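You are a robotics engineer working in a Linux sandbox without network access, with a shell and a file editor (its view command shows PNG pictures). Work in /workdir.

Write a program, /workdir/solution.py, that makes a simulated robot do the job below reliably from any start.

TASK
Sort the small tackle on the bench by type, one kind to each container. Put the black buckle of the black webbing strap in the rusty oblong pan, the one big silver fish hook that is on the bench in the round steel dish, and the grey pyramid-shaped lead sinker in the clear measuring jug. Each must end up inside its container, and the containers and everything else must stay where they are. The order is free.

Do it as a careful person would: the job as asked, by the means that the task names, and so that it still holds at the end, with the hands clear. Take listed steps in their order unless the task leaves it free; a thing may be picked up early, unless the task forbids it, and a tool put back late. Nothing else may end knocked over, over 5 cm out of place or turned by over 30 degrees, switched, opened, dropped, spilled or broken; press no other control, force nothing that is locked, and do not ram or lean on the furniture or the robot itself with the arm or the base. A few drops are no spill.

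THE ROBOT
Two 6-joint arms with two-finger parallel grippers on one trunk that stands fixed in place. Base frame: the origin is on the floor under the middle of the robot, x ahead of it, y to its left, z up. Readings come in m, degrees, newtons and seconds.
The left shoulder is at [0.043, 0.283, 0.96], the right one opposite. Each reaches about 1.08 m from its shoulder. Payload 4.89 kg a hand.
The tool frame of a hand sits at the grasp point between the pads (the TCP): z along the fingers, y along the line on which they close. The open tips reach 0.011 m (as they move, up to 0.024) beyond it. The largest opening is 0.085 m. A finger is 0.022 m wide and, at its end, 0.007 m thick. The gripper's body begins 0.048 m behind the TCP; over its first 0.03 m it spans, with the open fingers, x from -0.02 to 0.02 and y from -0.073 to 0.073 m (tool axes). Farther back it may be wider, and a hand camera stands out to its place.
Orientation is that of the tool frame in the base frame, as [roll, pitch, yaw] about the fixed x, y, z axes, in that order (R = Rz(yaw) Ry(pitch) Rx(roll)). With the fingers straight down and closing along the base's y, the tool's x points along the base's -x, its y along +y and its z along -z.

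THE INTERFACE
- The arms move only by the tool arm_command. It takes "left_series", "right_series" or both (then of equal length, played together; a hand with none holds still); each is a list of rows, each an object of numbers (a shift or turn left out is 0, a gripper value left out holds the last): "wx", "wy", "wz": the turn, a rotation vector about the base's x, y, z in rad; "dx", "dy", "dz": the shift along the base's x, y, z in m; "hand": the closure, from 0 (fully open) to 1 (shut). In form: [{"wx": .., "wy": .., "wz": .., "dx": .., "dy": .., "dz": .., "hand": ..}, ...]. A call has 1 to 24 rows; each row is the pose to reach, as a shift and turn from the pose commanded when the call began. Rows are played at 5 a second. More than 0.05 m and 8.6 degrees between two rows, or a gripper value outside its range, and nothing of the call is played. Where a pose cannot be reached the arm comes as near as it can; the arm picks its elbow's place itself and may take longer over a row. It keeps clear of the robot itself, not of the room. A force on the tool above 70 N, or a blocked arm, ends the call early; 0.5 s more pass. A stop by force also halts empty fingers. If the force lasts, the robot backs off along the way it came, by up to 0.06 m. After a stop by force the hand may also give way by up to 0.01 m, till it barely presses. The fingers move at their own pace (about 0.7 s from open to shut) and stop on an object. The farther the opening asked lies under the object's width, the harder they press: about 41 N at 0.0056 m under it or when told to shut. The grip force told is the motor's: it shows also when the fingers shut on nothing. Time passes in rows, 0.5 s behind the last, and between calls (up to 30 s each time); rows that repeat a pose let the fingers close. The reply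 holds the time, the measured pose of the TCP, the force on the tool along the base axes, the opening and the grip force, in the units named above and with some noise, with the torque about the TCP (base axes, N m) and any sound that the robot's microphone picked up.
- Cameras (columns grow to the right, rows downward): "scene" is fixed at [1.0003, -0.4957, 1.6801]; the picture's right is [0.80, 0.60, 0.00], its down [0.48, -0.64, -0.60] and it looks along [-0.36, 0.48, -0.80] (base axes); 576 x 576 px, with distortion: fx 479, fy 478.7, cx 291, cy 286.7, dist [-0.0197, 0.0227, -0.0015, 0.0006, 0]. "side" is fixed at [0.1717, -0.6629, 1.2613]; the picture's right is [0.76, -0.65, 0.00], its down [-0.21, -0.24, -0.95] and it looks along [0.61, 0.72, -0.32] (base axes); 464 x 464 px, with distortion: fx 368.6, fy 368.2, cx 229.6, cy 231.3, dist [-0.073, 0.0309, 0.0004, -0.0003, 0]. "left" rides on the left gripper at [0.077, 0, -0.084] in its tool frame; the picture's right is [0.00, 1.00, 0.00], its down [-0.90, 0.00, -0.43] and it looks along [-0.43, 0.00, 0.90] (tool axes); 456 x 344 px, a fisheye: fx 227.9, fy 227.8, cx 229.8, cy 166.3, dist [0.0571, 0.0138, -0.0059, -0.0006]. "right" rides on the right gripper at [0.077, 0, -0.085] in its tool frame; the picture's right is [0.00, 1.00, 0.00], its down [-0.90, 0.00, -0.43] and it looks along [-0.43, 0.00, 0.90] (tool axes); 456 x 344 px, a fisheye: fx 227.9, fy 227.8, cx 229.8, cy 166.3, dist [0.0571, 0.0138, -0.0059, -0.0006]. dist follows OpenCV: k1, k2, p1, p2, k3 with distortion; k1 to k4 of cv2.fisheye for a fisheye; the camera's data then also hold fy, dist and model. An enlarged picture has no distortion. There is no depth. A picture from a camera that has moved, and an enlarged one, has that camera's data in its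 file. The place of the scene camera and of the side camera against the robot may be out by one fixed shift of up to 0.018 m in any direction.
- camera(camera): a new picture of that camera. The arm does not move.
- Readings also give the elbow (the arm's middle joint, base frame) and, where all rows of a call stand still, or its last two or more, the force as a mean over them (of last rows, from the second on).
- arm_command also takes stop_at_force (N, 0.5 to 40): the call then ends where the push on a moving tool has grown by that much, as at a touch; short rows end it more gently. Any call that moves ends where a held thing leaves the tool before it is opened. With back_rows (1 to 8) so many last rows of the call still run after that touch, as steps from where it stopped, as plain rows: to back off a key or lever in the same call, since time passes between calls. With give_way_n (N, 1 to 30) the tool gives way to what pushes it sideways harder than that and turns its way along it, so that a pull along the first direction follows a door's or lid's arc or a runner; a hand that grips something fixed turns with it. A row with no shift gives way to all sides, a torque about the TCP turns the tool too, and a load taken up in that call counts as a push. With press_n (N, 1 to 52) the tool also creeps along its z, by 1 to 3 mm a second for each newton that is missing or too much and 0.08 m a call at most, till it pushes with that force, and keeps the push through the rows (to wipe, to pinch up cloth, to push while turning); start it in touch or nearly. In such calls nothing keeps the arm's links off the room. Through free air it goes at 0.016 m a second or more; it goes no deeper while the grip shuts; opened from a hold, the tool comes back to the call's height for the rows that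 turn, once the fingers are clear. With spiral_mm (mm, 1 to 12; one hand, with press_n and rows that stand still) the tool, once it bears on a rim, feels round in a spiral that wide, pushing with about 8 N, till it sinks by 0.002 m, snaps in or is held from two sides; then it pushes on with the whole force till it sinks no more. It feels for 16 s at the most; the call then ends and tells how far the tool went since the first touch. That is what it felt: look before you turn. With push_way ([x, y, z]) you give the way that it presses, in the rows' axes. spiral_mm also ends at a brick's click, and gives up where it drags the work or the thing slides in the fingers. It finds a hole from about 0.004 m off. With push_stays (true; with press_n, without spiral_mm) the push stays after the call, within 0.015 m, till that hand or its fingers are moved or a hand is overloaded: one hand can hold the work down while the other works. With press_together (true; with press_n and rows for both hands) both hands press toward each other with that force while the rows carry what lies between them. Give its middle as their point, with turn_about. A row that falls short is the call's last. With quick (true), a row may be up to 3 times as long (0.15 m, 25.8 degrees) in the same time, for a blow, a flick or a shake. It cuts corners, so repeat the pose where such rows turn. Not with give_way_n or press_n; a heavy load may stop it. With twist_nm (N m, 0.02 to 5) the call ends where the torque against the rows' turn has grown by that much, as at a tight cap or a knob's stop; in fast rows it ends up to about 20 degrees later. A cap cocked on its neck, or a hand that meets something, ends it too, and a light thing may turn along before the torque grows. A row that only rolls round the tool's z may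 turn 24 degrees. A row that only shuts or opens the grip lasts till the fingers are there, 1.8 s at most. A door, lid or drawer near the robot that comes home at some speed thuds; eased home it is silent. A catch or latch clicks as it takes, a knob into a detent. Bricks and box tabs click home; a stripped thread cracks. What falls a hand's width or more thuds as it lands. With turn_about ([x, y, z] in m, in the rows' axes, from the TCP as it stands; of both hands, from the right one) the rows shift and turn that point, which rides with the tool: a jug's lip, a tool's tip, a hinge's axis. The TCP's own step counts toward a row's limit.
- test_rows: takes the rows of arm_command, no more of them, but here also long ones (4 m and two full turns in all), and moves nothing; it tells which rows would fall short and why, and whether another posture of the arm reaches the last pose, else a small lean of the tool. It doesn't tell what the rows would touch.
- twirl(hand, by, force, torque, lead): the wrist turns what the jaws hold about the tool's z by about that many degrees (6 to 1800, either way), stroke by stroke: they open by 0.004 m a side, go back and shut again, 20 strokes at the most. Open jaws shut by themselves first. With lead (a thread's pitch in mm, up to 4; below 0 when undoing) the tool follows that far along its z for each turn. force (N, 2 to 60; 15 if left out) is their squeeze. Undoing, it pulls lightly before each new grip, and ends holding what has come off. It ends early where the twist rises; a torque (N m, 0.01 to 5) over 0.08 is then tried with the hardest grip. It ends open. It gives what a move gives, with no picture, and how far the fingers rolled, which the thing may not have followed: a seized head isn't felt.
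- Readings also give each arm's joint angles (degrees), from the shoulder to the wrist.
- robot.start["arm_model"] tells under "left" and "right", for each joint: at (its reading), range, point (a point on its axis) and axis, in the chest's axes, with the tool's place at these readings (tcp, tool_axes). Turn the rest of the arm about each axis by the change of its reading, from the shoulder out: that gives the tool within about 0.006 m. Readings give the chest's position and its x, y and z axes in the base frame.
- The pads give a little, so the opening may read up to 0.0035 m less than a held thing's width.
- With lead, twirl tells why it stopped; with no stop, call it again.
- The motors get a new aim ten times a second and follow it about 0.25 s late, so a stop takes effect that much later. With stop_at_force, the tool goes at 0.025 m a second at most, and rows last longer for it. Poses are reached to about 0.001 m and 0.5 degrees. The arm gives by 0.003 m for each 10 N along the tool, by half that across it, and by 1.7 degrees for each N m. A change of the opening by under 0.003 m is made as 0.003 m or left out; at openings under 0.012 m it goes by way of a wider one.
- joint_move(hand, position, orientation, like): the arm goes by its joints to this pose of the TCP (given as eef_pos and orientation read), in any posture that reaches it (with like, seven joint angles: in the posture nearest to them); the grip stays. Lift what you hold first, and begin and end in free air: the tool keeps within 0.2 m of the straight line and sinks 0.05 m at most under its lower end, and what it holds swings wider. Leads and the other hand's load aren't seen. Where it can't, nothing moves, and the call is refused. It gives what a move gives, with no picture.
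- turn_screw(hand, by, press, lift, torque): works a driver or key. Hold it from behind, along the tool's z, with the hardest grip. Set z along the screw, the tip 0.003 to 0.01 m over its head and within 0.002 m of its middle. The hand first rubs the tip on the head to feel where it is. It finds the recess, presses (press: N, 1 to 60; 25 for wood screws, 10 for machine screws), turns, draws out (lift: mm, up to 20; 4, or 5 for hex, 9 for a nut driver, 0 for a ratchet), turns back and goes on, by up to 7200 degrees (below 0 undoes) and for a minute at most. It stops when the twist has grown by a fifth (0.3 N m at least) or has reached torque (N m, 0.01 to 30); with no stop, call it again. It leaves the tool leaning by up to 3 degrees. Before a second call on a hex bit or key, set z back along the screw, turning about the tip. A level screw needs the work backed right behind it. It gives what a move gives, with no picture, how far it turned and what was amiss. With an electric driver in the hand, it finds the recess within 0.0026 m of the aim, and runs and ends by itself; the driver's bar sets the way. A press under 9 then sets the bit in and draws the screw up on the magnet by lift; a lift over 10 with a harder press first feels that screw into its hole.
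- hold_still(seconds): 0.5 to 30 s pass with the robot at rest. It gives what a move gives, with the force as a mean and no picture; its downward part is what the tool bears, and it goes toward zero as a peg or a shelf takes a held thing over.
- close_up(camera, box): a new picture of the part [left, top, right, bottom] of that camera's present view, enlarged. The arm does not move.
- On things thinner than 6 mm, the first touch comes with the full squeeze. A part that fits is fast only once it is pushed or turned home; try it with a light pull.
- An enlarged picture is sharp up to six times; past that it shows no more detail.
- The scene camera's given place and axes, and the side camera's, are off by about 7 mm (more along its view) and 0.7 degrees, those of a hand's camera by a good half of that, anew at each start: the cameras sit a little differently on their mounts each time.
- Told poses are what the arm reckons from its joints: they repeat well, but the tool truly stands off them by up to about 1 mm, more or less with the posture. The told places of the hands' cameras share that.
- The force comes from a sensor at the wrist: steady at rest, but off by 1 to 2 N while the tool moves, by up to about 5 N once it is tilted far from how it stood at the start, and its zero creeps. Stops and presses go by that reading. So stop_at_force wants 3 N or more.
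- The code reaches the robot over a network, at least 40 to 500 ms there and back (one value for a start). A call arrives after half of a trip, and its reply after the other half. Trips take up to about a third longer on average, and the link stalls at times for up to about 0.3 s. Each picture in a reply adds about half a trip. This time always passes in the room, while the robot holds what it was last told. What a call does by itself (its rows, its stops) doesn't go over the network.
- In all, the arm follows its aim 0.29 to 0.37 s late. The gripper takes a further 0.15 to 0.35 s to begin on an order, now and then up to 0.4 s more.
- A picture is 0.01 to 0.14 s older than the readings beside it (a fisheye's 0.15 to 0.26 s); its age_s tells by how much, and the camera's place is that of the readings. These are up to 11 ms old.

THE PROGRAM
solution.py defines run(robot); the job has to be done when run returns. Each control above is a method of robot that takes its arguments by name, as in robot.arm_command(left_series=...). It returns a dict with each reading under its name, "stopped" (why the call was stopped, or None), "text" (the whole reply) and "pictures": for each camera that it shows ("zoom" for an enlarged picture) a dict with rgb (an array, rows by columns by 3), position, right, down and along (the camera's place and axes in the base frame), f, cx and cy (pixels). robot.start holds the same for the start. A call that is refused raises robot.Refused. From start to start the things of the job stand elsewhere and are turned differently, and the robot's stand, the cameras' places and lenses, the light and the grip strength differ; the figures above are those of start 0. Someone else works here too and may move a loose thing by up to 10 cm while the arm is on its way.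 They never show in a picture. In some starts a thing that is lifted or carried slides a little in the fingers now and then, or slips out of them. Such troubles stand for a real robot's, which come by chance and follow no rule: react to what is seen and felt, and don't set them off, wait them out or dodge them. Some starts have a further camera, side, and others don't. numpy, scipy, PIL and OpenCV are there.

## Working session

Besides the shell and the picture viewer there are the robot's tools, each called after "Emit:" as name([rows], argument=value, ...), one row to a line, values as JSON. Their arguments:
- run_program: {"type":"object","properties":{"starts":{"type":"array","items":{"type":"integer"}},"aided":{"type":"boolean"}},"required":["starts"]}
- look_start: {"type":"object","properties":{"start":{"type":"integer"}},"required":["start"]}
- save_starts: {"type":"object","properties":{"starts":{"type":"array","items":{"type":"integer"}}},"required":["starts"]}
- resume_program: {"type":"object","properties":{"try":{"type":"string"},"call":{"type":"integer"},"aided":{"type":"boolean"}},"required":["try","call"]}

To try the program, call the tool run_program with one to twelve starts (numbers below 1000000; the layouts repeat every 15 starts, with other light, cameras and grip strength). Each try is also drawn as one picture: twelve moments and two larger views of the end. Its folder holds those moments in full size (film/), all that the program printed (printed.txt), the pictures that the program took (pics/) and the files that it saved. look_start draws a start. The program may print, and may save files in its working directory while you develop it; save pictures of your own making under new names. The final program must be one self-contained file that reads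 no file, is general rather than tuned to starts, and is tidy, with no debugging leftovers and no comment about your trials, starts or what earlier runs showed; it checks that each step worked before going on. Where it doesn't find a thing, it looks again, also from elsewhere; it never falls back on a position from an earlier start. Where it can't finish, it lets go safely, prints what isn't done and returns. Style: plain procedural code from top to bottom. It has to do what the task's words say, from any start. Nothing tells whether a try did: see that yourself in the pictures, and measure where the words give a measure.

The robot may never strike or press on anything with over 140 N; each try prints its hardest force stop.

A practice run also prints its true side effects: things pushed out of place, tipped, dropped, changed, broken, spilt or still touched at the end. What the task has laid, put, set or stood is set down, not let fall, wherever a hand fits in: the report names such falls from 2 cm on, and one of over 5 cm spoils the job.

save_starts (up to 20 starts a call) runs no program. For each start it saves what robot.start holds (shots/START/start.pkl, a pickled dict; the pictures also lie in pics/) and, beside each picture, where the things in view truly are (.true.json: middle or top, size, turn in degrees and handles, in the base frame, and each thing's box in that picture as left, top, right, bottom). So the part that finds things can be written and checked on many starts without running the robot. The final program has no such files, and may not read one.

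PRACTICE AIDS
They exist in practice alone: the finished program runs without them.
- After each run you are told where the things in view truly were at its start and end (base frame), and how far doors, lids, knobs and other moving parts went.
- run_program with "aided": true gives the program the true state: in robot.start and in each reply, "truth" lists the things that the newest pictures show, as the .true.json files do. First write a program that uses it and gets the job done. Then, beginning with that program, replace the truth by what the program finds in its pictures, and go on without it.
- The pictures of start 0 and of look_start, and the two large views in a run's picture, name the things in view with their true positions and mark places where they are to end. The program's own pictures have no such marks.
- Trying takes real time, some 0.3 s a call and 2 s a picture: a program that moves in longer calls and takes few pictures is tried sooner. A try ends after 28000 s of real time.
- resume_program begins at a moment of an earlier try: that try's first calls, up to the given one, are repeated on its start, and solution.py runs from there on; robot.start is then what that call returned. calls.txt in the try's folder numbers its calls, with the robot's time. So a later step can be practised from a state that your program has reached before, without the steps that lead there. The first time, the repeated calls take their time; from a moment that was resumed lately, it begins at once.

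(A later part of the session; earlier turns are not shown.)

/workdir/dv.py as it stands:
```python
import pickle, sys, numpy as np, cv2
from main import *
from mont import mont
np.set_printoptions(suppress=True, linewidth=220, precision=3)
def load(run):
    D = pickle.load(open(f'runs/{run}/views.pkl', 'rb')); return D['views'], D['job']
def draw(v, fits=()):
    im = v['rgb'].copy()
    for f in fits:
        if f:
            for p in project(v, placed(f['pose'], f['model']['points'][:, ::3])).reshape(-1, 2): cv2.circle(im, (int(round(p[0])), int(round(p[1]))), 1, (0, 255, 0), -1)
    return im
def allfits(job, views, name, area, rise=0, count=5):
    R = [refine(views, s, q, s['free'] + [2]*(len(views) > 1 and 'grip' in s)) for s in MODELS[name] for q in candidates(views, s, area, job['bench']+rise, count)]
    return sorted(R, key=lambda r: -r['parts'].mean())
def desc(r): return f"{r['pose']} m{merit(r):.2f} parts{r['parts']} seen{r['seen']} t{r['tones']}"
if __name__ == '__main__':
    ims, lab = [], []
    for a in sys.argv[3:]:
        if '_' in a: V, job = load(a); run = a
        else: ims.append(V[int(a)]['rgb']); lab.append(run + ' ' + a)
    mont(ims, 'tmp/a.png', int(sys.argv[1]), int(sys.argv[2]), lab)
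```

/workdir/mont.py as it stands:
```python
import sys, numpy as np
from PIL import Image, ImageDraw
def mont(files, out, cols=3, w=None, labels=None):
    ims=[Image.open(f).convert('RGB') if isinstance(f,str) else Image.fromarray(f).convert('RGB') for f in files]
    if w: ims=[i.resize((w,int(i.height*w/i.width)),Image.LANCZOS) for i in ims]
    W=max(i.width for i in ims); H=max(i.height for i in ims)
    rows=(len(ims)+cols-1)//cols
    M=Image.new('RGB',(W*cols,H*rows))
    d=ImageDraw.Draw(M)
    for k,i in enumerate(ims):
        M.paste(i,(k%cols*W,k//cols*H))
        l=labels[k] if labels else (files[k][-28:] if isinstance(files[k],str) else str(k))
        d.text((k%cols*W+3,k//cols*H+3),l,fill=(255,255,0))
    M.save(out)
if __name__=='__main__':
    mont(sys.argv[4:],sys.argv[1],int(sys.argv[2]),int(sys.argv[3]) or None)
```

```bash
cd /workdir && grep -h 'FIND jug \[[0-9]*\] \[0\]' runs/0{08,09,10,11,12,13}*/log.txt | sed 's/.*\] m/m/' | tr '\n' ';' | cut -c1-1500; echo; grep -v '^   \(move\|grip\|way\)' runs/013_start35/log.txt | grep -v 'picture\|False$' | sed -n '/PUT_AWAY .*hook/,$p' | cut -c1-130 | sed -E 's/\] \[[^]]*\] \[/] [/' | tail -150 | awk '{$1=$1};1' | cut -c1-95
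```

```text
m0.56 [0.55 0.56 0.56] [ 0.05 -0.25];m0.56 [0.6  0.69 0.52] [ 0.09 -0.24];m0.55 [0.62 0.71 0.53] [ 0.18 -0.16];m0.54 [0.62 0.12 0.53] [-0.02 -0.1 ];m0.59 [0.68 0.65 0.58] [ 0.17 -0.25];m0.61 [0.2  0.69 0.6 ] [ 0.18 -0.23];m0.56 [0.68 0.52 0.54] [ 0.17 -0.25];m0.60 [0.64 0.61 0.59] [ 0.08 -0.24];m0.55 [0.55 0.7  0.54] [ 0.04 -0.26];m0.58 [0.72 0.28 0.56] [ 0.13 -0.41];m0.56 [0.55 0.71 0.54] [ 0.04 -0.25];m0.58 [0.72 0.2  0.56] [ 0.14 -0.41];m0.67 [0.7  0.09 0.66] [ 0.1  -0.23];m0.60 [0.74 0.07 0.58] [ 0.11 -0.21];m0.61 [0.   0.61 0.61] [ 0.01 -0.17];m0.52 [0.51 0.52 0.62] [ 0.06 -0.18];m0.55 [0.08 0.59 0.55] [ 0.2  -0.24];FIND jug [28] [0] False;m0.46 [0.54 0.68 0.42] [ 0.02 -0.17];m0.64 [0.74 0.72 0.62] [ 0.12 -0.16];m0.53 [0.66 0.72 0.5 ] [ 0.06 -0.19];FIND jug [17] [0] False;FIND jug [19] [0] False;FIND jug [21] [0] False;m0.55 [0.62 0.72 0.53] [ 0.07 -0.19];m0.52 [0.51 0.58 0.54] [ 0.04 -0.24];

PUT_AWAY ['hook', 'dish'] The hook lies in the dish.
FIND pan [26] [ 0.4903 -0.292 0. 1.6172 0.9783 1.0279] m0.55 [0.53 0.67 0.66 0.71] [-0.82 -0.23
FIND buckle [27] [0.6466 0.1118 0. 2.7238 1. 1. ] m0.67 [0.75 0.78 0.69 0.73 0.77 0.66] [-0.57 
FIND buckle [28] [0.6463 0.1112 0. 2.7303 1. 1. ] m0.62 [0.76 0.76 0.6 0.72 0.77 0.63] [-0.42 -
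GRASP [0.646 0.111 0.822] [180. 0. 156.] 0.025
PICK ['right', 'buckle'] ok
DROPPED buckle 8 20
FIND pan [29] [ 0.4904 -0.2919 0. 1.6175 0.9784 1.0278] m0.55 [0.53 0.67 0.66 0.71] [-0.81 -0.2
FIND buckle [31] [ 0.5783 -0.0596 0. 2.8721 1. 1. ] m0.34 [0.25 0.76 0.42 0.8 0.74 0.62]
FIND buckle [32] [ 0.578 -0.0615 0. 6.0608 1. 1. ] m0.43 [0.72 0.37 0.5 0.72 0.74 0.53]
GRASP [ 0.578 -0.061 0.822] [180. 0. 167.] 0.025
PICK ['right', 'buckle'] ok
DROPPED buckle 6 16
FIND pan [33] [ 0.4898 -0.2919 0. 1.6177 0.978 1.0275] m0.54 [0.52 0.64 0.65 0.71] [-0.82 -0.2
FIND buckle [36] [ 0.5379 -0.1756 0. 3.0754 1. 1. ] m0.60 [0.7 0.7 0.57 0.74 0.72 0.61]
FIND buckle [37] [ 0.5386 -0.1746 0. 3.0356 1. 1. ] m0.44 [0.57 0.6 0.57 0.68 0.65 0.39]
GRASP [ 0.539 -0.169 0.822] [-180. 0. -96.] 0.027
PICK ['right', 'buckle'] None
FIND pan [38] [ 0.4909 -0.2955 0. 1.6012 0.9781 1.0273] m0.55 [0.53 0.63 0.64 0.72] [-0.82 -0.2
FIND buckle [39] [ 0.5406 -0.1769 0. 3.0218 1. 1. ] m0.59 [0.58 0.69 0.55 0.76 0.78 0.73]
FIND buckle [40] [ 0.5402 -0.1765 0. 3.0157 1. 1. ] m0.60 [0.59 0.71 0.57 0.77 0.76 0.68]
GRASP [ 0.541 -0.171 0.822] [180. 0. 83.] 0.027
PICK ['right', 'buckle'] None
FIND pan [41] [ 0.4911 -0.2987 0. 1.5797 0.9784 1.0298] m0.56 [0.54 0.63 0.65 0.7 ] [-0.82 -0.2
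FIND buckle [42] [ 0.542 -0.1777 0. 2.9957 1. 1. ] m0.46 [0.41 0.52 0.47 0.75 0.82 0.76]
FIND buckle [43] [ 0.5418 -0.1776 0. 3.0015 1. 1. ] m0.48 [0.43 0.52 0.48 0.75 0.8 0.78]
GRASP [ 0.545 -0.172 0.82 ] [-180. 0. -118.] 0.027
PICK ['right', 'buckle'] None
FIND pan [44] [ 0.4913 -0.2987 0. 1.5801 0.9774 1.0297] m0.56 [0.55 0.62 0.66 0.71] [-0.85 -0.2
FIND buckle [45] [ 0.5403 -0.1788 0. 2.9696 1. 1. ] m0.44 [0.39 0.47 0.48 0.62 0.65 0.88]
FIND buckle [46] [ 0.5401 -0.1788 0. 2.9573 1. 1. ] m0.41 [0.36 0.46 0.41 0.64 0.6 0.87]
GRASP [ 0.54 -0.179 0.822] [-180. 0. -101.] 0.027
PICK ['right', 'buckle'] None
FIND pan [47] [ 0.492 -0.3035 0. 1.5636 0.9788 1.0333] m0.63 [0.63 0.63 0.66 0.71] [-0.85 -0.19
FIND buckle [48] [ 0.5381 -0.1783 0. 2.9708 1. 1. ] m0.43 [0.48 0.38 0.49 0.66 0.66 0.88]
FIND buckle [49] [ 0.5383 -0.1783 0. 2.9657 1. 1. ] m0.44 [0.41 0.39 0.44 0.67 0.68 0.87]
GRASP [ 0.538 -0.178 0.822] [180. 0. 80.] 0.027
PICK ['right', 'buckle'] None
FIND pan [50] [ 0.4929 -0.3045 0. 1.5551 0.9771 1.035 ] m0.63 [0.64 0.64 0.65 0.72] [-0.82 -0.2
FIND buckle [51] [ 0.5368 -0.1789 0. 2.9685 1. 1. ] m0.44 [0.39 0.4 0.53 0.66 0.69 0.88]
FIND buckle [52] [ 0.5362 -0.1785 0. 2.9711 1. 1. ] m0.39 [0.33 0.42 0.48 0.66 0.68 0.88]
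GRASP [ 0.539 -0.173 0.82 ] [180. 0. 60.] 0.027
PICK ['right', 'buckle'] None
FIND pan [53] [ 0.4914 -0.3041 0. 1.5712 0.9769 1.0359] m0.58 [0.57 0.63 0.66 0.73] [-0.88 -0.1
FIND buckle [54] [ 0.5325 -0.178 0. 3.0116 1. 1. ] m0.38 [0.31 0.45 0.5 0.64 0.67 0.88]
FIND buckle [55] [ 0.5317 -0.1778 0. 6.1517 1. 1. ] m0.38 [0.36 0.32 0.79 0.65 0.6 0.44]
GRASP [ 0.533 -0.172 0.822] [180. 0. 82.] 0.027
PICK ['right', 'buckle'] None
FIND pan [56] [ 0.491 -0.304 0. 1.5713 0.9787 1.0251] m0.59 [0.58 0.63 0.66 0.7 ] [-0.82 -0.21
FIND buckle [57] [ 0.5306 -0.1769 0. 3.0347 1. 1. ] m0.45 [0.4 0.47 0.48 0.66 0.72 0.89]
FIND buckle [58] [ 0.5305 -0.1766 0. 3.033 1. 1. ] m0.47 [0.43 0.44 0.49 0.68 0.68 0.88]
GRASP [ 0.531 -0.171 0.822] [-180. 0. -96.] 0.027
PICK ['right', 'buckle'] None
FIND pan [59] [ 0.4912 -0.304 0. 1.5709 0.9789 1.0332] m0.58 [0.57 0.63 0.66 0.72] [-0.82 -0.22
FIND buckle [60] [ 0.5268 -0.1782 0. 3.1055 1. 1. ] m0.43 [0.38 0.47 0.46 0.63 0.64 0.87]
FIND buckle [61] [ 0.5266 -0.1783 0. 3.1073 1. 1. ] m0.40 [0.34 0.47 0.44 0.62 0.65 0.87]
GRASP [ 0.527 -0.178 0.822] [-180. 0. -92.] 0.027
PICK ['right', 'buckle'] None
FIND pan [62] [ 0.4893 -0.3055 0. 1.5921 0.9777 1.0292] m0.55 [0.54 0.63 0.65 0.7 ] [-0.85 -0.2
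FIND buckle [63] [ 0.525 -0.1787 0. 3.1398 1. 1. ] m0.47 [0.43 0.49 0.48 0.65 0.69 0.88]
FIND buckle [64] [ 0.525 -0.1786 0. 3.1266 1. 1. ] m0.44 [0.39 0.47 0.5 0.67 0.7 0.89]
GRASP [ 0.525 -0.179 0.822] [180. 0. 89.] 0.027
PICK ['right', 'buckle'] None
FIND pan [65] [ 0.4887 -0.3077 0. 1.5954 0.9781 1.0272] m0.55 [0.53 0.64 0.64 0.71] [-0.8 -0.2]
FIND buckle [66] [ 0.5222 -0.1798 0. 3.1492 1. 1. ] m0.44 [0.4 0.44 0.44 0.61 0.65 0.8 ]
FIND buckle [67] [ 0.5221 -0.1798 0. 3.1419 1. 1. ] m0.41 [0.36 0.4 0.48 0.62 0.67 0.82]
GRASP [ 0.524 -0.174 0.82 ] [-180. 0. -110.] 0.027
PICK ['right', 'buckle'] None
FIND pan [68] [ 0.4884 -0.308 0. 1.5982 0.978 1.0272] m0.54 [0.52 0.63 0.64 0.72] [-0.82 -0.2
LUMP buckle [70, 71, 72, 73] [[0.0, 0.0, -178.0], [0.0, 0.0, -88.0]]
LUMP buckle [75, 76, 77, 78] [[0.0, 0.0, 179.0], [28.0, 2.0, -175.0], [0.0, 0.0, 269.0]]
GRASP [ 0.566 -0.173 0.821] [-180. -17. -175.] 0.02
PICK ['right', 'buckle'] ok
DROPPED buckle 4 19
PUT_AWAY ['buckle', 'pan'] Not done: the buckle could not be brought into the pan.
FIND jug [79] [ 0.7395 -0.3379 0. 1.0571 1.0005 1. ] m0.73 [0.75 0.73 0.76] [ 0.08 -0.27]
FIND sinker [80] [ 0.7564 -0.3653 0. 1.1645 0.9801 1. ] m0.65 [0.64 0.77 0.64] [ 0.6 -0.54]
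PUT_AWAY ['sinker', 'jug'] The sinker lies in the jug.
FIND dish [81] [0.8364 0.2024 0. 0. 0.9589 1. ] m0.77 [0.86 0.86 0.76] [ 0.79 -0.44]
FIND hook [82] [0.8484 0.2204 0. 4.0861 0.9875 1. ] m0.45 [0.54 0.56 0.61 0.76 0.62 0.41] [ 0.5
PUT_AWAY ['hook', 'dish'] The hook lies in the dish.
FIND pan [83] [ 0.4884 -0.3074 0. 1.5978 0.9781 1.0283] m0.56 [0.54 0.64 0.66 0.71] [-0.85 -0.2
FIND buckle [85] [ 0.564 -0.2038 0. 2.4919 1. 1. ] m0.42 [0.39 0.39 0.37 0.72 0.84 0.7 ]
FIND buckle [86] [ 0.562 -0.2047 0. 2.598 1. 1. ] m0.54 [0.5 0.57 0.51 0.74 0.8 0.79]
GRASP [ 0.567 -0.201 0.82 ] [-180. 0. -141.] 0.027
PICK ['right', 'buckle'] None
FIND pan [87] [ 0.4886 -0.3077 0. 1.5993 0.9789 1.0276] m0.55 [0.53 0.64 0.65 0.71] [-0.82 -0.2
FIND buckle [88] [ 0.5643 -0.2072 0. 2.4421 1. 1. ] m0.53 [0.48 0.54 0.49 0.77 0.84 0.76]
FIND buckle [89] [ 0.5644 -0.2075 0. 2.4389 1. 1. ] m0.51 [0.52 0.46 0.49 0.76 0.83 0.77]
GRASP [ 0.57 -0.204 0.82 ] [180. 0. 30.] 0.027
PICK ['right', 'buckle'] None
FIND pan [90] [ 0.4881 -0.3073 0. 1.5975 0.9772 1.0279] m0.55 [0.53 0.64 0.65 0.71] [-0.83 -0.2
FIND buckle [91] [ 0.5663 -0.2093 0. 2.3983 1. 1. ] m0.52 [0.48 0.54 0.53 0.77 0.82 0.79]
FIND buckle [92] [ 0.5657 -0.2096 0. 2.3621 1. 1. ] m0.46 [0.4 0.5 0.54 0.75 0.86 0.78]
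GRASP [ 0.571 -0.207 0.82 ] [-180. 0. -155.] 0.027
PICK ['right', 'buckle'] None
FIND pan [93] [ 0.4879 -0.3077 0. 1.599 0.9784 1.0275] m0.54 [0.52 0.65 0.64 0.71] [-0.81 -0.2
FIND buckle [94] [ 0.5658 -0.2115 0. 2.3748 1. 1. ] m0.52 [0.48 0.5 0.56 0.74 0.8 0.74]
FIND buckle [95] [ 0.5665 -0.2118 0. 2.3578 1. 1. ] m0.51 [0.49 0.47 0.56 0.69 0.83 0.78]
GRASP [ 0.571 -0.208 0.822] [180. 0. 45.] 0.027
PICK ['right', 'buckle'] None
FIND pan [96] [ 0.4879 -0.3081 0. 1.6003 0.9786 1.0257] m0.54 [0.51 0.66 0.64 0.71] [-0.8 -0.22
FIND buckle [97] [ 0.5652 -0.2121 0. 2.3981 1. 1. ] m0.44 [0.38 0.51 0.55 0.7 0.76 0.86]
FIND buckle [98] [ 0.5651 -0.212 0. 2.3804 1. 1. ] m0.48 [0.44 0.46 0.46 0.68 0.75 0.85]
GRASP [ 0.565 -0.212 0.822] [-180. 0. -134.] 0.027
PICK ['right', 'buckle'] None
FIND pan [99] [ 0.4902 -0.3104 0. 1.5913 0.9783 1.0266] m0.56 [0.54 0.65 0.65 0.71] [-0.82 -0.2
FIND buckle [100] [ 0.5648 -0.2121 0. 2.3815 1. 1. ] m0.48 [0.43 0.45 0.53 0.69 0.76 0.86
FIND buckle [101] [ 0.5646 -0.2122 0. 2.3787 1. 1. ] m0.41 [0.35 0.52 0.41 0.71 0.74 0.87
GRASP [ 0.565 -0.212 0.82 ] [-180. 0. -154.] 0.027
PICK ['right', 'buckle'] None
FIND pan [102] [ 0.4903 -0.3106 0. 1.5895 0.9786 1.0258] m0.55 [0.53 0.64 0.65 0.71] [-0.89 -0.
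FIND buckle [103] [ 0.5661 -0.2127 0. 2.3355 1. 1. ] m0.53 [0.49 0.53 0.56 0.66 0.74 0.86
FIND buckle [104] [ 0.5659 -0.2126 0. 2.3295 1. 1. ] m0.49 [0.45 0.48 0.51 0.64 0.71 0.87
GRASP [ 0.57 -0.209 0.822] [-180. 0. -137.] 0.027
PICK ['right', 'buckle'] None
FIND pan [105] [ 0.4899 -0.3107 0. 1.5928 0.9791 1.0253] m0.56 [0.54 0.64 0.65 0.71] [-0.83 -0.
FIND buckle [106] [ 0.5656 -0.2117 0. 2.3503 1. 1. ] m0.54 [0.51 0.51 0.56 0.68 0.77 0.87
FIND buckle [107] [ 0.5651 -0.2118 0. 2.342 1. 1. ] m0.50 [0.46 0.49 0.5 0.68 0.75 0.88
GRASP [ 0.565 -0.212 0.822] [180. 0. 134.] 0.025
PICK ['right', 'buckle'] None
FIND pan [108] [ 0.4929 -0.3086 0. 1.5914 0.9785 1.0276] m0.60 [0.59 0.64 0.65 0.7 ] [-0.83 -0.
FIND buckle [109] [ 0.5654 -0.2118 0. 2.3525 1. 1. ] m0.46 [0.41 0.47 0.54 0.68 0.75 0.86
FIND buckle [110] [ 0.5654 -0.2115 0. 2.3521 1. 1. ] m0.49 [0.46 0.48 0.47 0.63 0.74 0.85
GRASP [ 0.565 -0.212 0.822] [180. 0. -45.] 0.025
PICK ['right', 'buckle'] None
FIND pan [111] [ 0.4954 -0.3063 0. 1.5929 0.9777 1.0267] m0.62 [0.61 0.65 0.65 0.7 ] [-0.85 -0.
FIND buckle [112] [ 0.5656 -0.2115 0. 2.323 1. 1. ] m0.33 [0.48 0.25 0.53 0.67 0.74 0.69
FIND buckle [113] [ 0.5655 -0.2114 0. 2.3137 1. 1. ] m0.37 [0.44 0.31 0.48 0.64 0.71 0.78
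GRASP [ 0.566 -0.211 0.82 ] [180. 0. 153.] 0.025
PICK ['right', 'buckle'] None
FIND pan [114] [ 0.4982 -0.3014 0. 1.5851 0.9781 1.0264] m0.60 [0.59 0.65 0.64 0.71] [-0.8 -0.2
FIND buckle [117] [ 0.564 -0.2124 0. 5.3864 1. 1. ] m0.38 [0.48 0.34 0.58 0.6 0.6 0.39
FIND buckle [118] [ 0.566 -0.2116 0. 2.2786 1. 1. ] m0.25 [0.51 0.18 0.44 0.62 0.7 0.5
GRASP [ 0.566 -0.212 0.82 ] [180. 0. 111.] 0.025
PICK ['right', 'buckle'] ok
DROPPED buckle 4 11
FIND pan [119] [ 0.5431 -0.3459 0. 2.0846 0.9786 1.0235] m0.60 [0.59 0.64 0.59 0.74] [-0.82 -0.
LUMP buckle [121, 122, 123, 124] [[0.0, 0.0, 117.0], [14.0, -28.0, 110.0], [-26.0, 50.0, 117.0]
LUMP buckle [126, 127, 128, 129] [[0.0, 0.0, 67.0], [-40.0, 128.0, 117.0], [-24.0, 98.0, 117.0]
GRASP [ 0.526 -0.122 0.818] [180. 0. 117.] 0.02
PICK ['right', 'buckle'] ok
DROPPED buckle 15 24
FIND pan [130] [ 0.5428 -0.3453 0. 2.0837 0.9797 1.0248] m0.60 [0.59 0.65 0.61 0.74] [-0.87 -0.
LUMP buckle [132, 133, 134, 135] [[0.0, 0.0, 111.0], [-34.0, 34.0, -178.0], [12.0, -26.0, 111.0
FIND buckle [136] [ 0.5638 -0.2559 0. 1.748 1. 1. ] m0.31 [0.66 0.4 0.23 0.54 0.66 0.79
GRASP [ 0.564 -0.256 0.822] [180. 0. 100.] 0.025
PICK ['right', 'buckle'] ok
DROPPED buckle 13 18
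PUT_AWAY ['buckle', 'pan'] Not done: the pan for the buckle is not found.
```

```bash
cd /workdir && python dv.py 4 420 013_start35 37 49 86 118 119 126 136 137; for k in 37 49 118 136; do sed -n "/FIND buckle \[$k\]/,/\(PLACE\|PICK.*None\)/p" runs/013_start35/log.txt | cut -c1-190 | sed 's/right t=[0-9.]* //; s/stop=stopped in row/STOP/; s/stop=None//' | cut -c1-150; done
```

```text
FIND buckle [37] [ 0.5  -0.22  0.58 -0.14] [ 0.5386 -0.1746  0.      3.0356  1.      1.    ] m0.44 [0.57 0.6  0.57 0.68 0.65 0.39] [-0.98 -0.56]
GRASP [ 0.539 -0.169  0.822] [-180.    0.  -96.] 0.027
   grip p=[ 0.6075 -0.1799  0.1954] o=[180.0, 0.1, 176.3] F=[-0.5, 0.3, 0.6] gap=0.0472 gf=0.2 
   move p=[ 0.5397 -0.1687  0.1901] o=[179.8, -0.3, -96.2] F=[0.2, 0.2, -0.2] gap=0.0472 gf=0.0  off=0.5 
   move p=[ 0.5387 -0.1687  0.1516] o=[-179.9, 0.1, -96.3] F=[0.1, 0.4, 0.8] gap=0.0472 gf=0.1  off=0.5 
   move p=[ 0.5388 -0.1682  0.0376] o=[-179.9, 0.1, -95.8] F=[0.2, 0.0, 1.0] gap=0.0472 gf=0.0  off=0.6 {'stop_at_force': 4}
   move p=[ 0.5394 -0.1679  0.0237] o=[-179.9, 0.1, -95.8] F=[-0.3, -0.3, 2.0] gap=0.0472 gf=0.4 STOP 10 (right hand): the force on the tool changed b
   move p=[ 0.5394 -0.1679  0.0248] o=[-179.9, 0.1, -95.8] F=[0.1, -0.5, 0.5] gap=0.0472 gf=0.0  off=0.3 
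   grip p=[ 0.54   -0.168   0.0263] o=[-179.7, 0.1, -95.8] F=[-0.3, 0.2, 4.1] gap=0.0184 gf=0.7 
   grip p=[ 0.5391 -0.1687  0.0253] o=[179.9, 0.4, -95.8] F=[-0.6, -0.5, 0.8] gap=0.0372 gf=0.0 
PICK ['right', 'buckle'] None
FIND buckle [49] [ 0.5  -0.22  0.58 -0.14] [ 0.5383 -0.1783  0.      2.9657  1.      1.    ] m0.44 [0.41 0.39 0.44 0.67 0.68 0.87] [-0.97 -0.57]
GRASP [ 0.538 -0.178  0.822] [180.   0.  80.] 0.027
   grip p=[ 0.6073 -0.1903  0.1955] o=[179.9, -0.1, 170.5] F=[0.2, 0.7, 0.7] gap=0.0468 gf=0.0 
   move p=[ 0.5385 -0.1788  0.1896] o=[179.9, 0.3, 79.4] F=[-0.1, 0.0, 0.6] gap=0.0468 gf=0.0  off=0.7 
   move p=[ 0.5382 -0.1779  0.1521] o=[-179.7, 0.0, 79.9] F=[-0.6, 0.4, 1.0] gap=0.0468 gf=0.0  off=0.6 
   move p=[ 0.5384 -0.1778  0.0379] o=[179.7, -0.1, 79.9] F=[-0.3, -0.3, 0.9] gap=0.0468 gf=0.0  off=0.5 {'stop_at_force': 4}
   move p=[ 0.5385 -0.1782  0.024 ] o=[179.6, -0.1, 79.9] F=[0.1, -0.3, 1.5] gap=0.0468 gf=0.2 STOP 10 (right hand): the force on the tool changed by 
   move p=[ 0.5385 -0.1781  0.0249] o=[179.7, -0.1, 79.9] F=[-0.7, 0.5, 1.1] gap=0.0468 gf=0.0  off=0.5 
   grip p=[ 0.5387 -0.1781  0.0263] o=[179.5, -0.2, 79.9] F=[-0.1, 0.2, 4.0] gap=0.018 gf=0.2 
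   grip p=[ 0.5388 -0.1782  0.0253] o=[179.9, -0.5, 79.9] F=[-0.3, 0.4, 0.6] gap=0.0368 gf=0.1 
PICK ['right', 'buckle'] None
FIND buckle [118] [ 0.52 -0.25  0.6  -0.17] [ 0.566  -0.2116  0.      2.2786  1.      1.    ] m0.25 [0.51 0.18 0.44 0.62 0.7  0.5 ] [-1.08 -0.52]
GRASP [ 0.566 -0.212  0.82 ] [180.   0. 111.] 0.025
   grip p=[ 0.6077 -0.2678  0.1954] o=[179.7, -0.1, 128.6] F=[-0.3, 0.1, 0.5] gap=0.0552 gf=0.1 
   move p=[ 0.5651 -0.2115  0.1902] o=[-179.9, 0.2, 110.7] F=[-0.3, -0.6, 0.6] gap=0.0552 gf=0.1  off=0.9 
   move p=[ 0.5668 -0.2111  0.1499] o=[-179.8, 0.1, 110.3] F=[-1.3, -0.2, 0.8] gap=0.0552 gf=0.0  off=1.0 
   move p=[ 0.566  -0.2118  0.0366] o=[179.8, -0.1, 110.7] F=[-0.9, 0.3, 1.4] gap=0.0552 gf=0.1  off=0.5 {'stop_at_force': 4}
   move p=[ 0.566  -0.2119  0.0248] o=[179.9, -0.1, 110.7] F=[-0.6, 0.0, 1.4] gap=0.0552 gf=0.1 STOP 9 (right hand): the force on the tool changed by 
   move p=[ 0.5658 -0.212   0.0279] o=[179.8, -0.1, 110.7] F=[-0.9, 0.1, 0.0] gap=0.0552 gf=0.1  off=0.2 
   grip p=[ 0.5658 -0.2122  0.0317] o=[-178.5, 0.0, 110.9] F=[-1.1, -0.8, 9.7] gap=0.0288 gf=86.6 
   grip p=[ 0.5659 -0.2123  0.0332] o=[-177.9, -0.2, 110.8] F=[-0.5, 0.4, 0.6] gap=0.0284 gf=11.6 
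PICK ['right', 'buckle'] ok
DROPPED buckle 4 11
   way [0.063 0.095 0.095 0.095 0.095 0.095 0.095 0.095 0.07 ]
   move p=[ 0.5033 -0.3316  0.0897] o=[177.7, 0.2, 142.2] F=[-0.6, 1.2, 0.7] gap=0.0364 gf=0.0 stop=dropped off=23.3 
PLACE ['right', 'buckle', 'pan'] False
FIND buckle [136] [ 0.55 -0.33  0.65 -0.23] [ 0.5638 -0.2559  0.      1.748   1.      1.    ] m0.31 [0.66 0.4  0.23 0.54 0.66 0.79] [-1.12 -0.55]
GRASP [ 0.564 -0.256  0.822] [180.   0. 100.] 0.025
   grip p=[ 0.6728 -0.28    0.2048] o=[-179.8, 0.1, -180.0] F=[-1.0, -0.3, 0.4] gap=0.0452 gf=0.2 
   move p=[ 0.5639 -0.2557  0.1902] o=[179.9, -0.3, 100.3] F=[0.9, 0.2, 0.8] gap=0.0452 gf=0.1  off=0.3 
   move p=[ 0.5635 -0.2564  0.1521] o=[179.8, 0.1, 100.3] F=[-1.0, -0.4, 1.2] gap=0.0452 gf=0.1  off=0.6 
   move p=[ 0.5636 -0.2555  0.0381] o=[-179.5, -0.1, 99.8] F=[-0.2, -0.1, 1.1] gap=0.0452 gf=0.0  off=0.5 {'stop_at_force': 4}
   move p=[ 0.5637 -0.2557  0.027 ] o=[-179.5, -0.1, 99.8] F=[-1.0, 0.2, 2.0] gap=0.0452 gf=0.2 STOP 9 (right hand): the force on the tool changed by 
   move p=[ 0.5636 -0.2555  0.028 ] o=[-179.5, -0.1, 99.8] F=[-0.6, 0.0, 0.9] gap=0.0452 gf=0.0  off=0.3 
   grip p=[ 0.5637 -0.2559  0.0296] o=[-179.3, 0.0, 100.0] F=[-1.9, -0.9, 5.0] gap=0.0284 gf=87.0 
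   grip p=[ 0.5635 -0.2559  0.0292] o=[-179.3, 0.2, 100.1] F=[-0.3, -0.1, 0.8] gap=0.0288 gf=10.6 
PICK ['right', 'buckle'] ok
DROPPED buckle 13 18
   way [0.059 0.095 0.095 0.095 0.095 0.095 0.07 ]
   move p=[ 0.5624 -0.381   0.0693] o=[179.6, -0.1, 175.0] F=[-0.8, -1.7, 1.9] gap=0.0364 gf=0.9 stop=dropped off=0.7 
PLACE ['right', 'buckle', 'pan'] False
```

View /workdir/tmp/a.png

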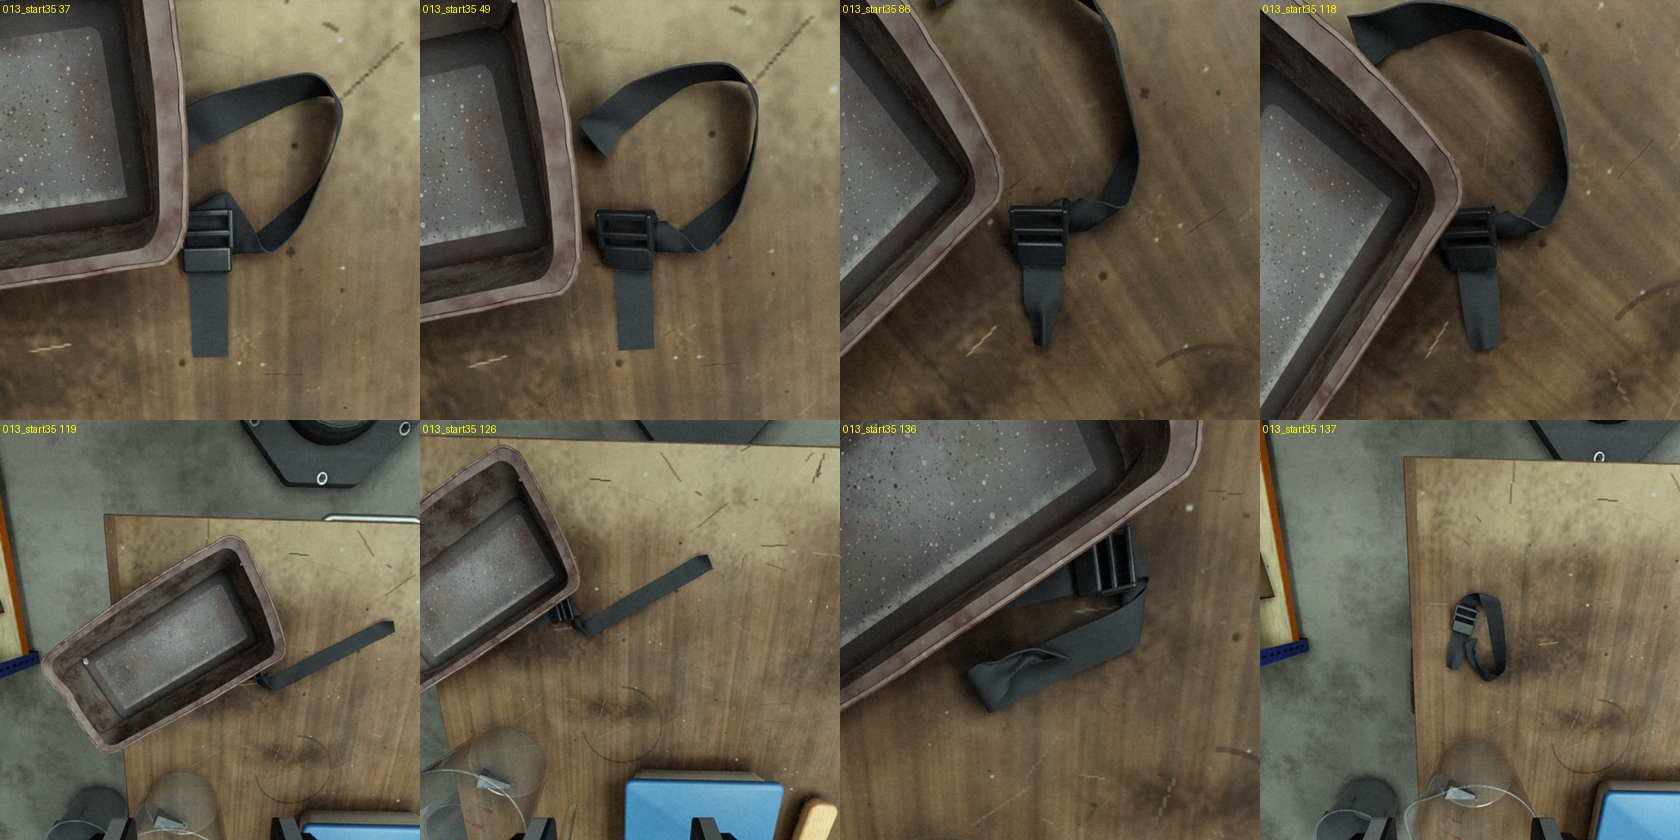

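```bash
cd /workdir && cat > t_s.py <<'E'
import re, glob, sys, numpy as np
for p in sorted(sum([glob.glob(f'runs/{a}*/log.txt') for a in sys.argv[1:]], [])):
    L = open(p).read().split('\n'); out = []
    for i, l in enumerate(L):
        if l.startswith('GRASP'):
            j = next((k for k in range(i, len(L)) if L[k].startswith('PICK')), None)
            if j is None: continue
            thing = L[j].split("'")[3]; ok = L[j].endswith('ok')
            lump = L[i-1].startswith('LUMP')
            pic = re.findall(r'(\d+)\]', L[i-1])[0]
            gaps = [re.search(r'gap=(\S+) gf=(\S+)', x).groups() for x in L[i+2:j] if x.startswith('   grip')]
            z = [re.search(r'p=\[.* (\S+) *\] o', x).group(1) for x in L[i:j] if 'stop=stopped' in x]
            out.append(f"{thing[0]}{'L' if lump else ''}{l.split()[-1][3:]}@{pic}{'+' if ok else '-'}" + (f"({float(z[0])*1000:.0f},{float(gaps[0][0])*1000:.0f})" if z and gaps else ''))
    print(p[5:16], ' '.join(out))
E
python t_s.py 009 01
```

```text
009_start22 s21@16+(22,22) h3@22+(20,31) b25@28+(19,32)
009_start23 s2@16+(23,20) s2@19+(23,20) h3@25+(21,30) b25@31+(22,25)
009_start24 s2@16-(23,20) s2@19+(23,20) h31@25+(20,31) b25@31+(22,25)
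009_start25 s2@16+(21,20) h29@22+(20,30) b25@28+(21,25)
009_start26 s2@16+(21,20) h31@22+(18,32) b25@28+(20,25)
009_start27 s21@16+(22,22) h31@22+(21,32) b25@28+(22,25)
009_start28 s19@16+(20,19) h29@22+(19,29) b25@61+(19,25)
009_start29 s2@16+(22,20) h31@22+(20,32) h31@26+(20,32) b25@32+(22,25)
010_start21 
010_start29 
011_start28 s19@16+(21,19) h29@23+(19,29) b25@28+(20,25)
011_start29 s2@16+(22,20) h31@22+(20,32) b25@27+(21,25)
011_start30 s2@16+(22,20) h29@32+(20,28) b25@37+(21,25)
011_start31 s2@16+(23,20) h3@22+(21,30) b25@27+(21,25)
012_start32 s19@16+(23,19) s19@19+(24,19) s19@22+(23,19) s19@25+(23,19) s2@28+(25,19) s2@31+(24,22) h29@37+(22,30) h3@56- h31@60- b25@91+(22,25) b27@97+(24,25)
012_start33 s21@16+(22,22) s21@19+(22,22) s55@22+(14,53) s22@26+(22,22) s55@29-(36,75) s55@32+(14,53) s21@36+(22,22) h28@42+(21,28) h04@45-(25,0) h29@48-(25,20) h29@51-(24,20) h04@54+(25,4) h67@57-(12,58)
012_start34 s21@16+(21,22) s21@19+(20,22) s21@23+(23,20) s21@27+(23,21) h3@37+(20,30) h04@40+(23,4) h7@43-(53,85) h04@46-(67,24) h7@49-(53,85) h3@52-(89,50) h7@55-(37,85) h7@58-(80,85) h7@61-(79,85) h04@64-(37,13) h3@67-(87,62) h04@70-(48,36) b25@81+(20,25) b25@84-(22,16) b25@87-(20,16)
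012_start35 s19@16+(22,19) s19@30+(22,19) s5@33-(147,70) s19@36- s49@39-(61,81) s19@42-(37,10) s19@45-(44,49) s19@48-(42,51) s19@51+(24,19) h29@90+(20,29) h29@104-(21,20) h29@107+(21,29) h29@111+(20,29) h29@114-(38,20) b25@153+(21,25) b25@156+(23,24)
013_start32 s19@16+(22,19) s19@19+(22,19) s19@22+(22,19) s19@25+(22,19) s2@28+(22,19) s2@31+(21,19) h29@37+(20,30) b25@42+(21,25) b25@46+(21,25) b25@50+(21,26) b27@54+(23,27) b27@62+(21,25) b27@65+(19,33) b27@68+(21,27)
013_start33 s21@16+(22,22) s21@19+(22,22) h28@25+(21,28) b27@30+(23,27) b25@34+(22,25) b25@37+(22,25) b25@40+(22,25) b25@44-(20,26) b25@47+(20,25) b25@50+(23,25) b25@54- b25@60- b25@86+(22,25)
013_start34 s21@16+(22,22) s21@26+(22,22) s21@29+(22,22) s21@32+(22,22) h3@38+(21,30) b25@43+(21,25) b25@47+(22,25) b25@51+(21,25) b25@55-(23,16)
013_start35 s19@16+(24,19) h29@23+(22,29) b25@28+(23,25) b25@32+(25,25) b27@37-(24,18) b27@40-(24,18) b27@43-(22,18) b27@46-(24,17) b27@49-(24,18) b27@52-(22,18) b27@55-(24,18) b27@58-(24,18) b27@61-(24,17) b27@64-(24,17) b27@67-(22,18) bL2@78+(22,1) b27@86-(22,18) b27@89-(22,18) b27@92-(22,17) b27@95-(24,18) b27@98-(79,37) b27@101-(22,18) b27@104-(24,18) b25@107-(80,35) b25@110-(80,35) b25@113-(78,45) b25@118+(25,29) bL2@129+(19,2) b25@136+(27,28)
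```

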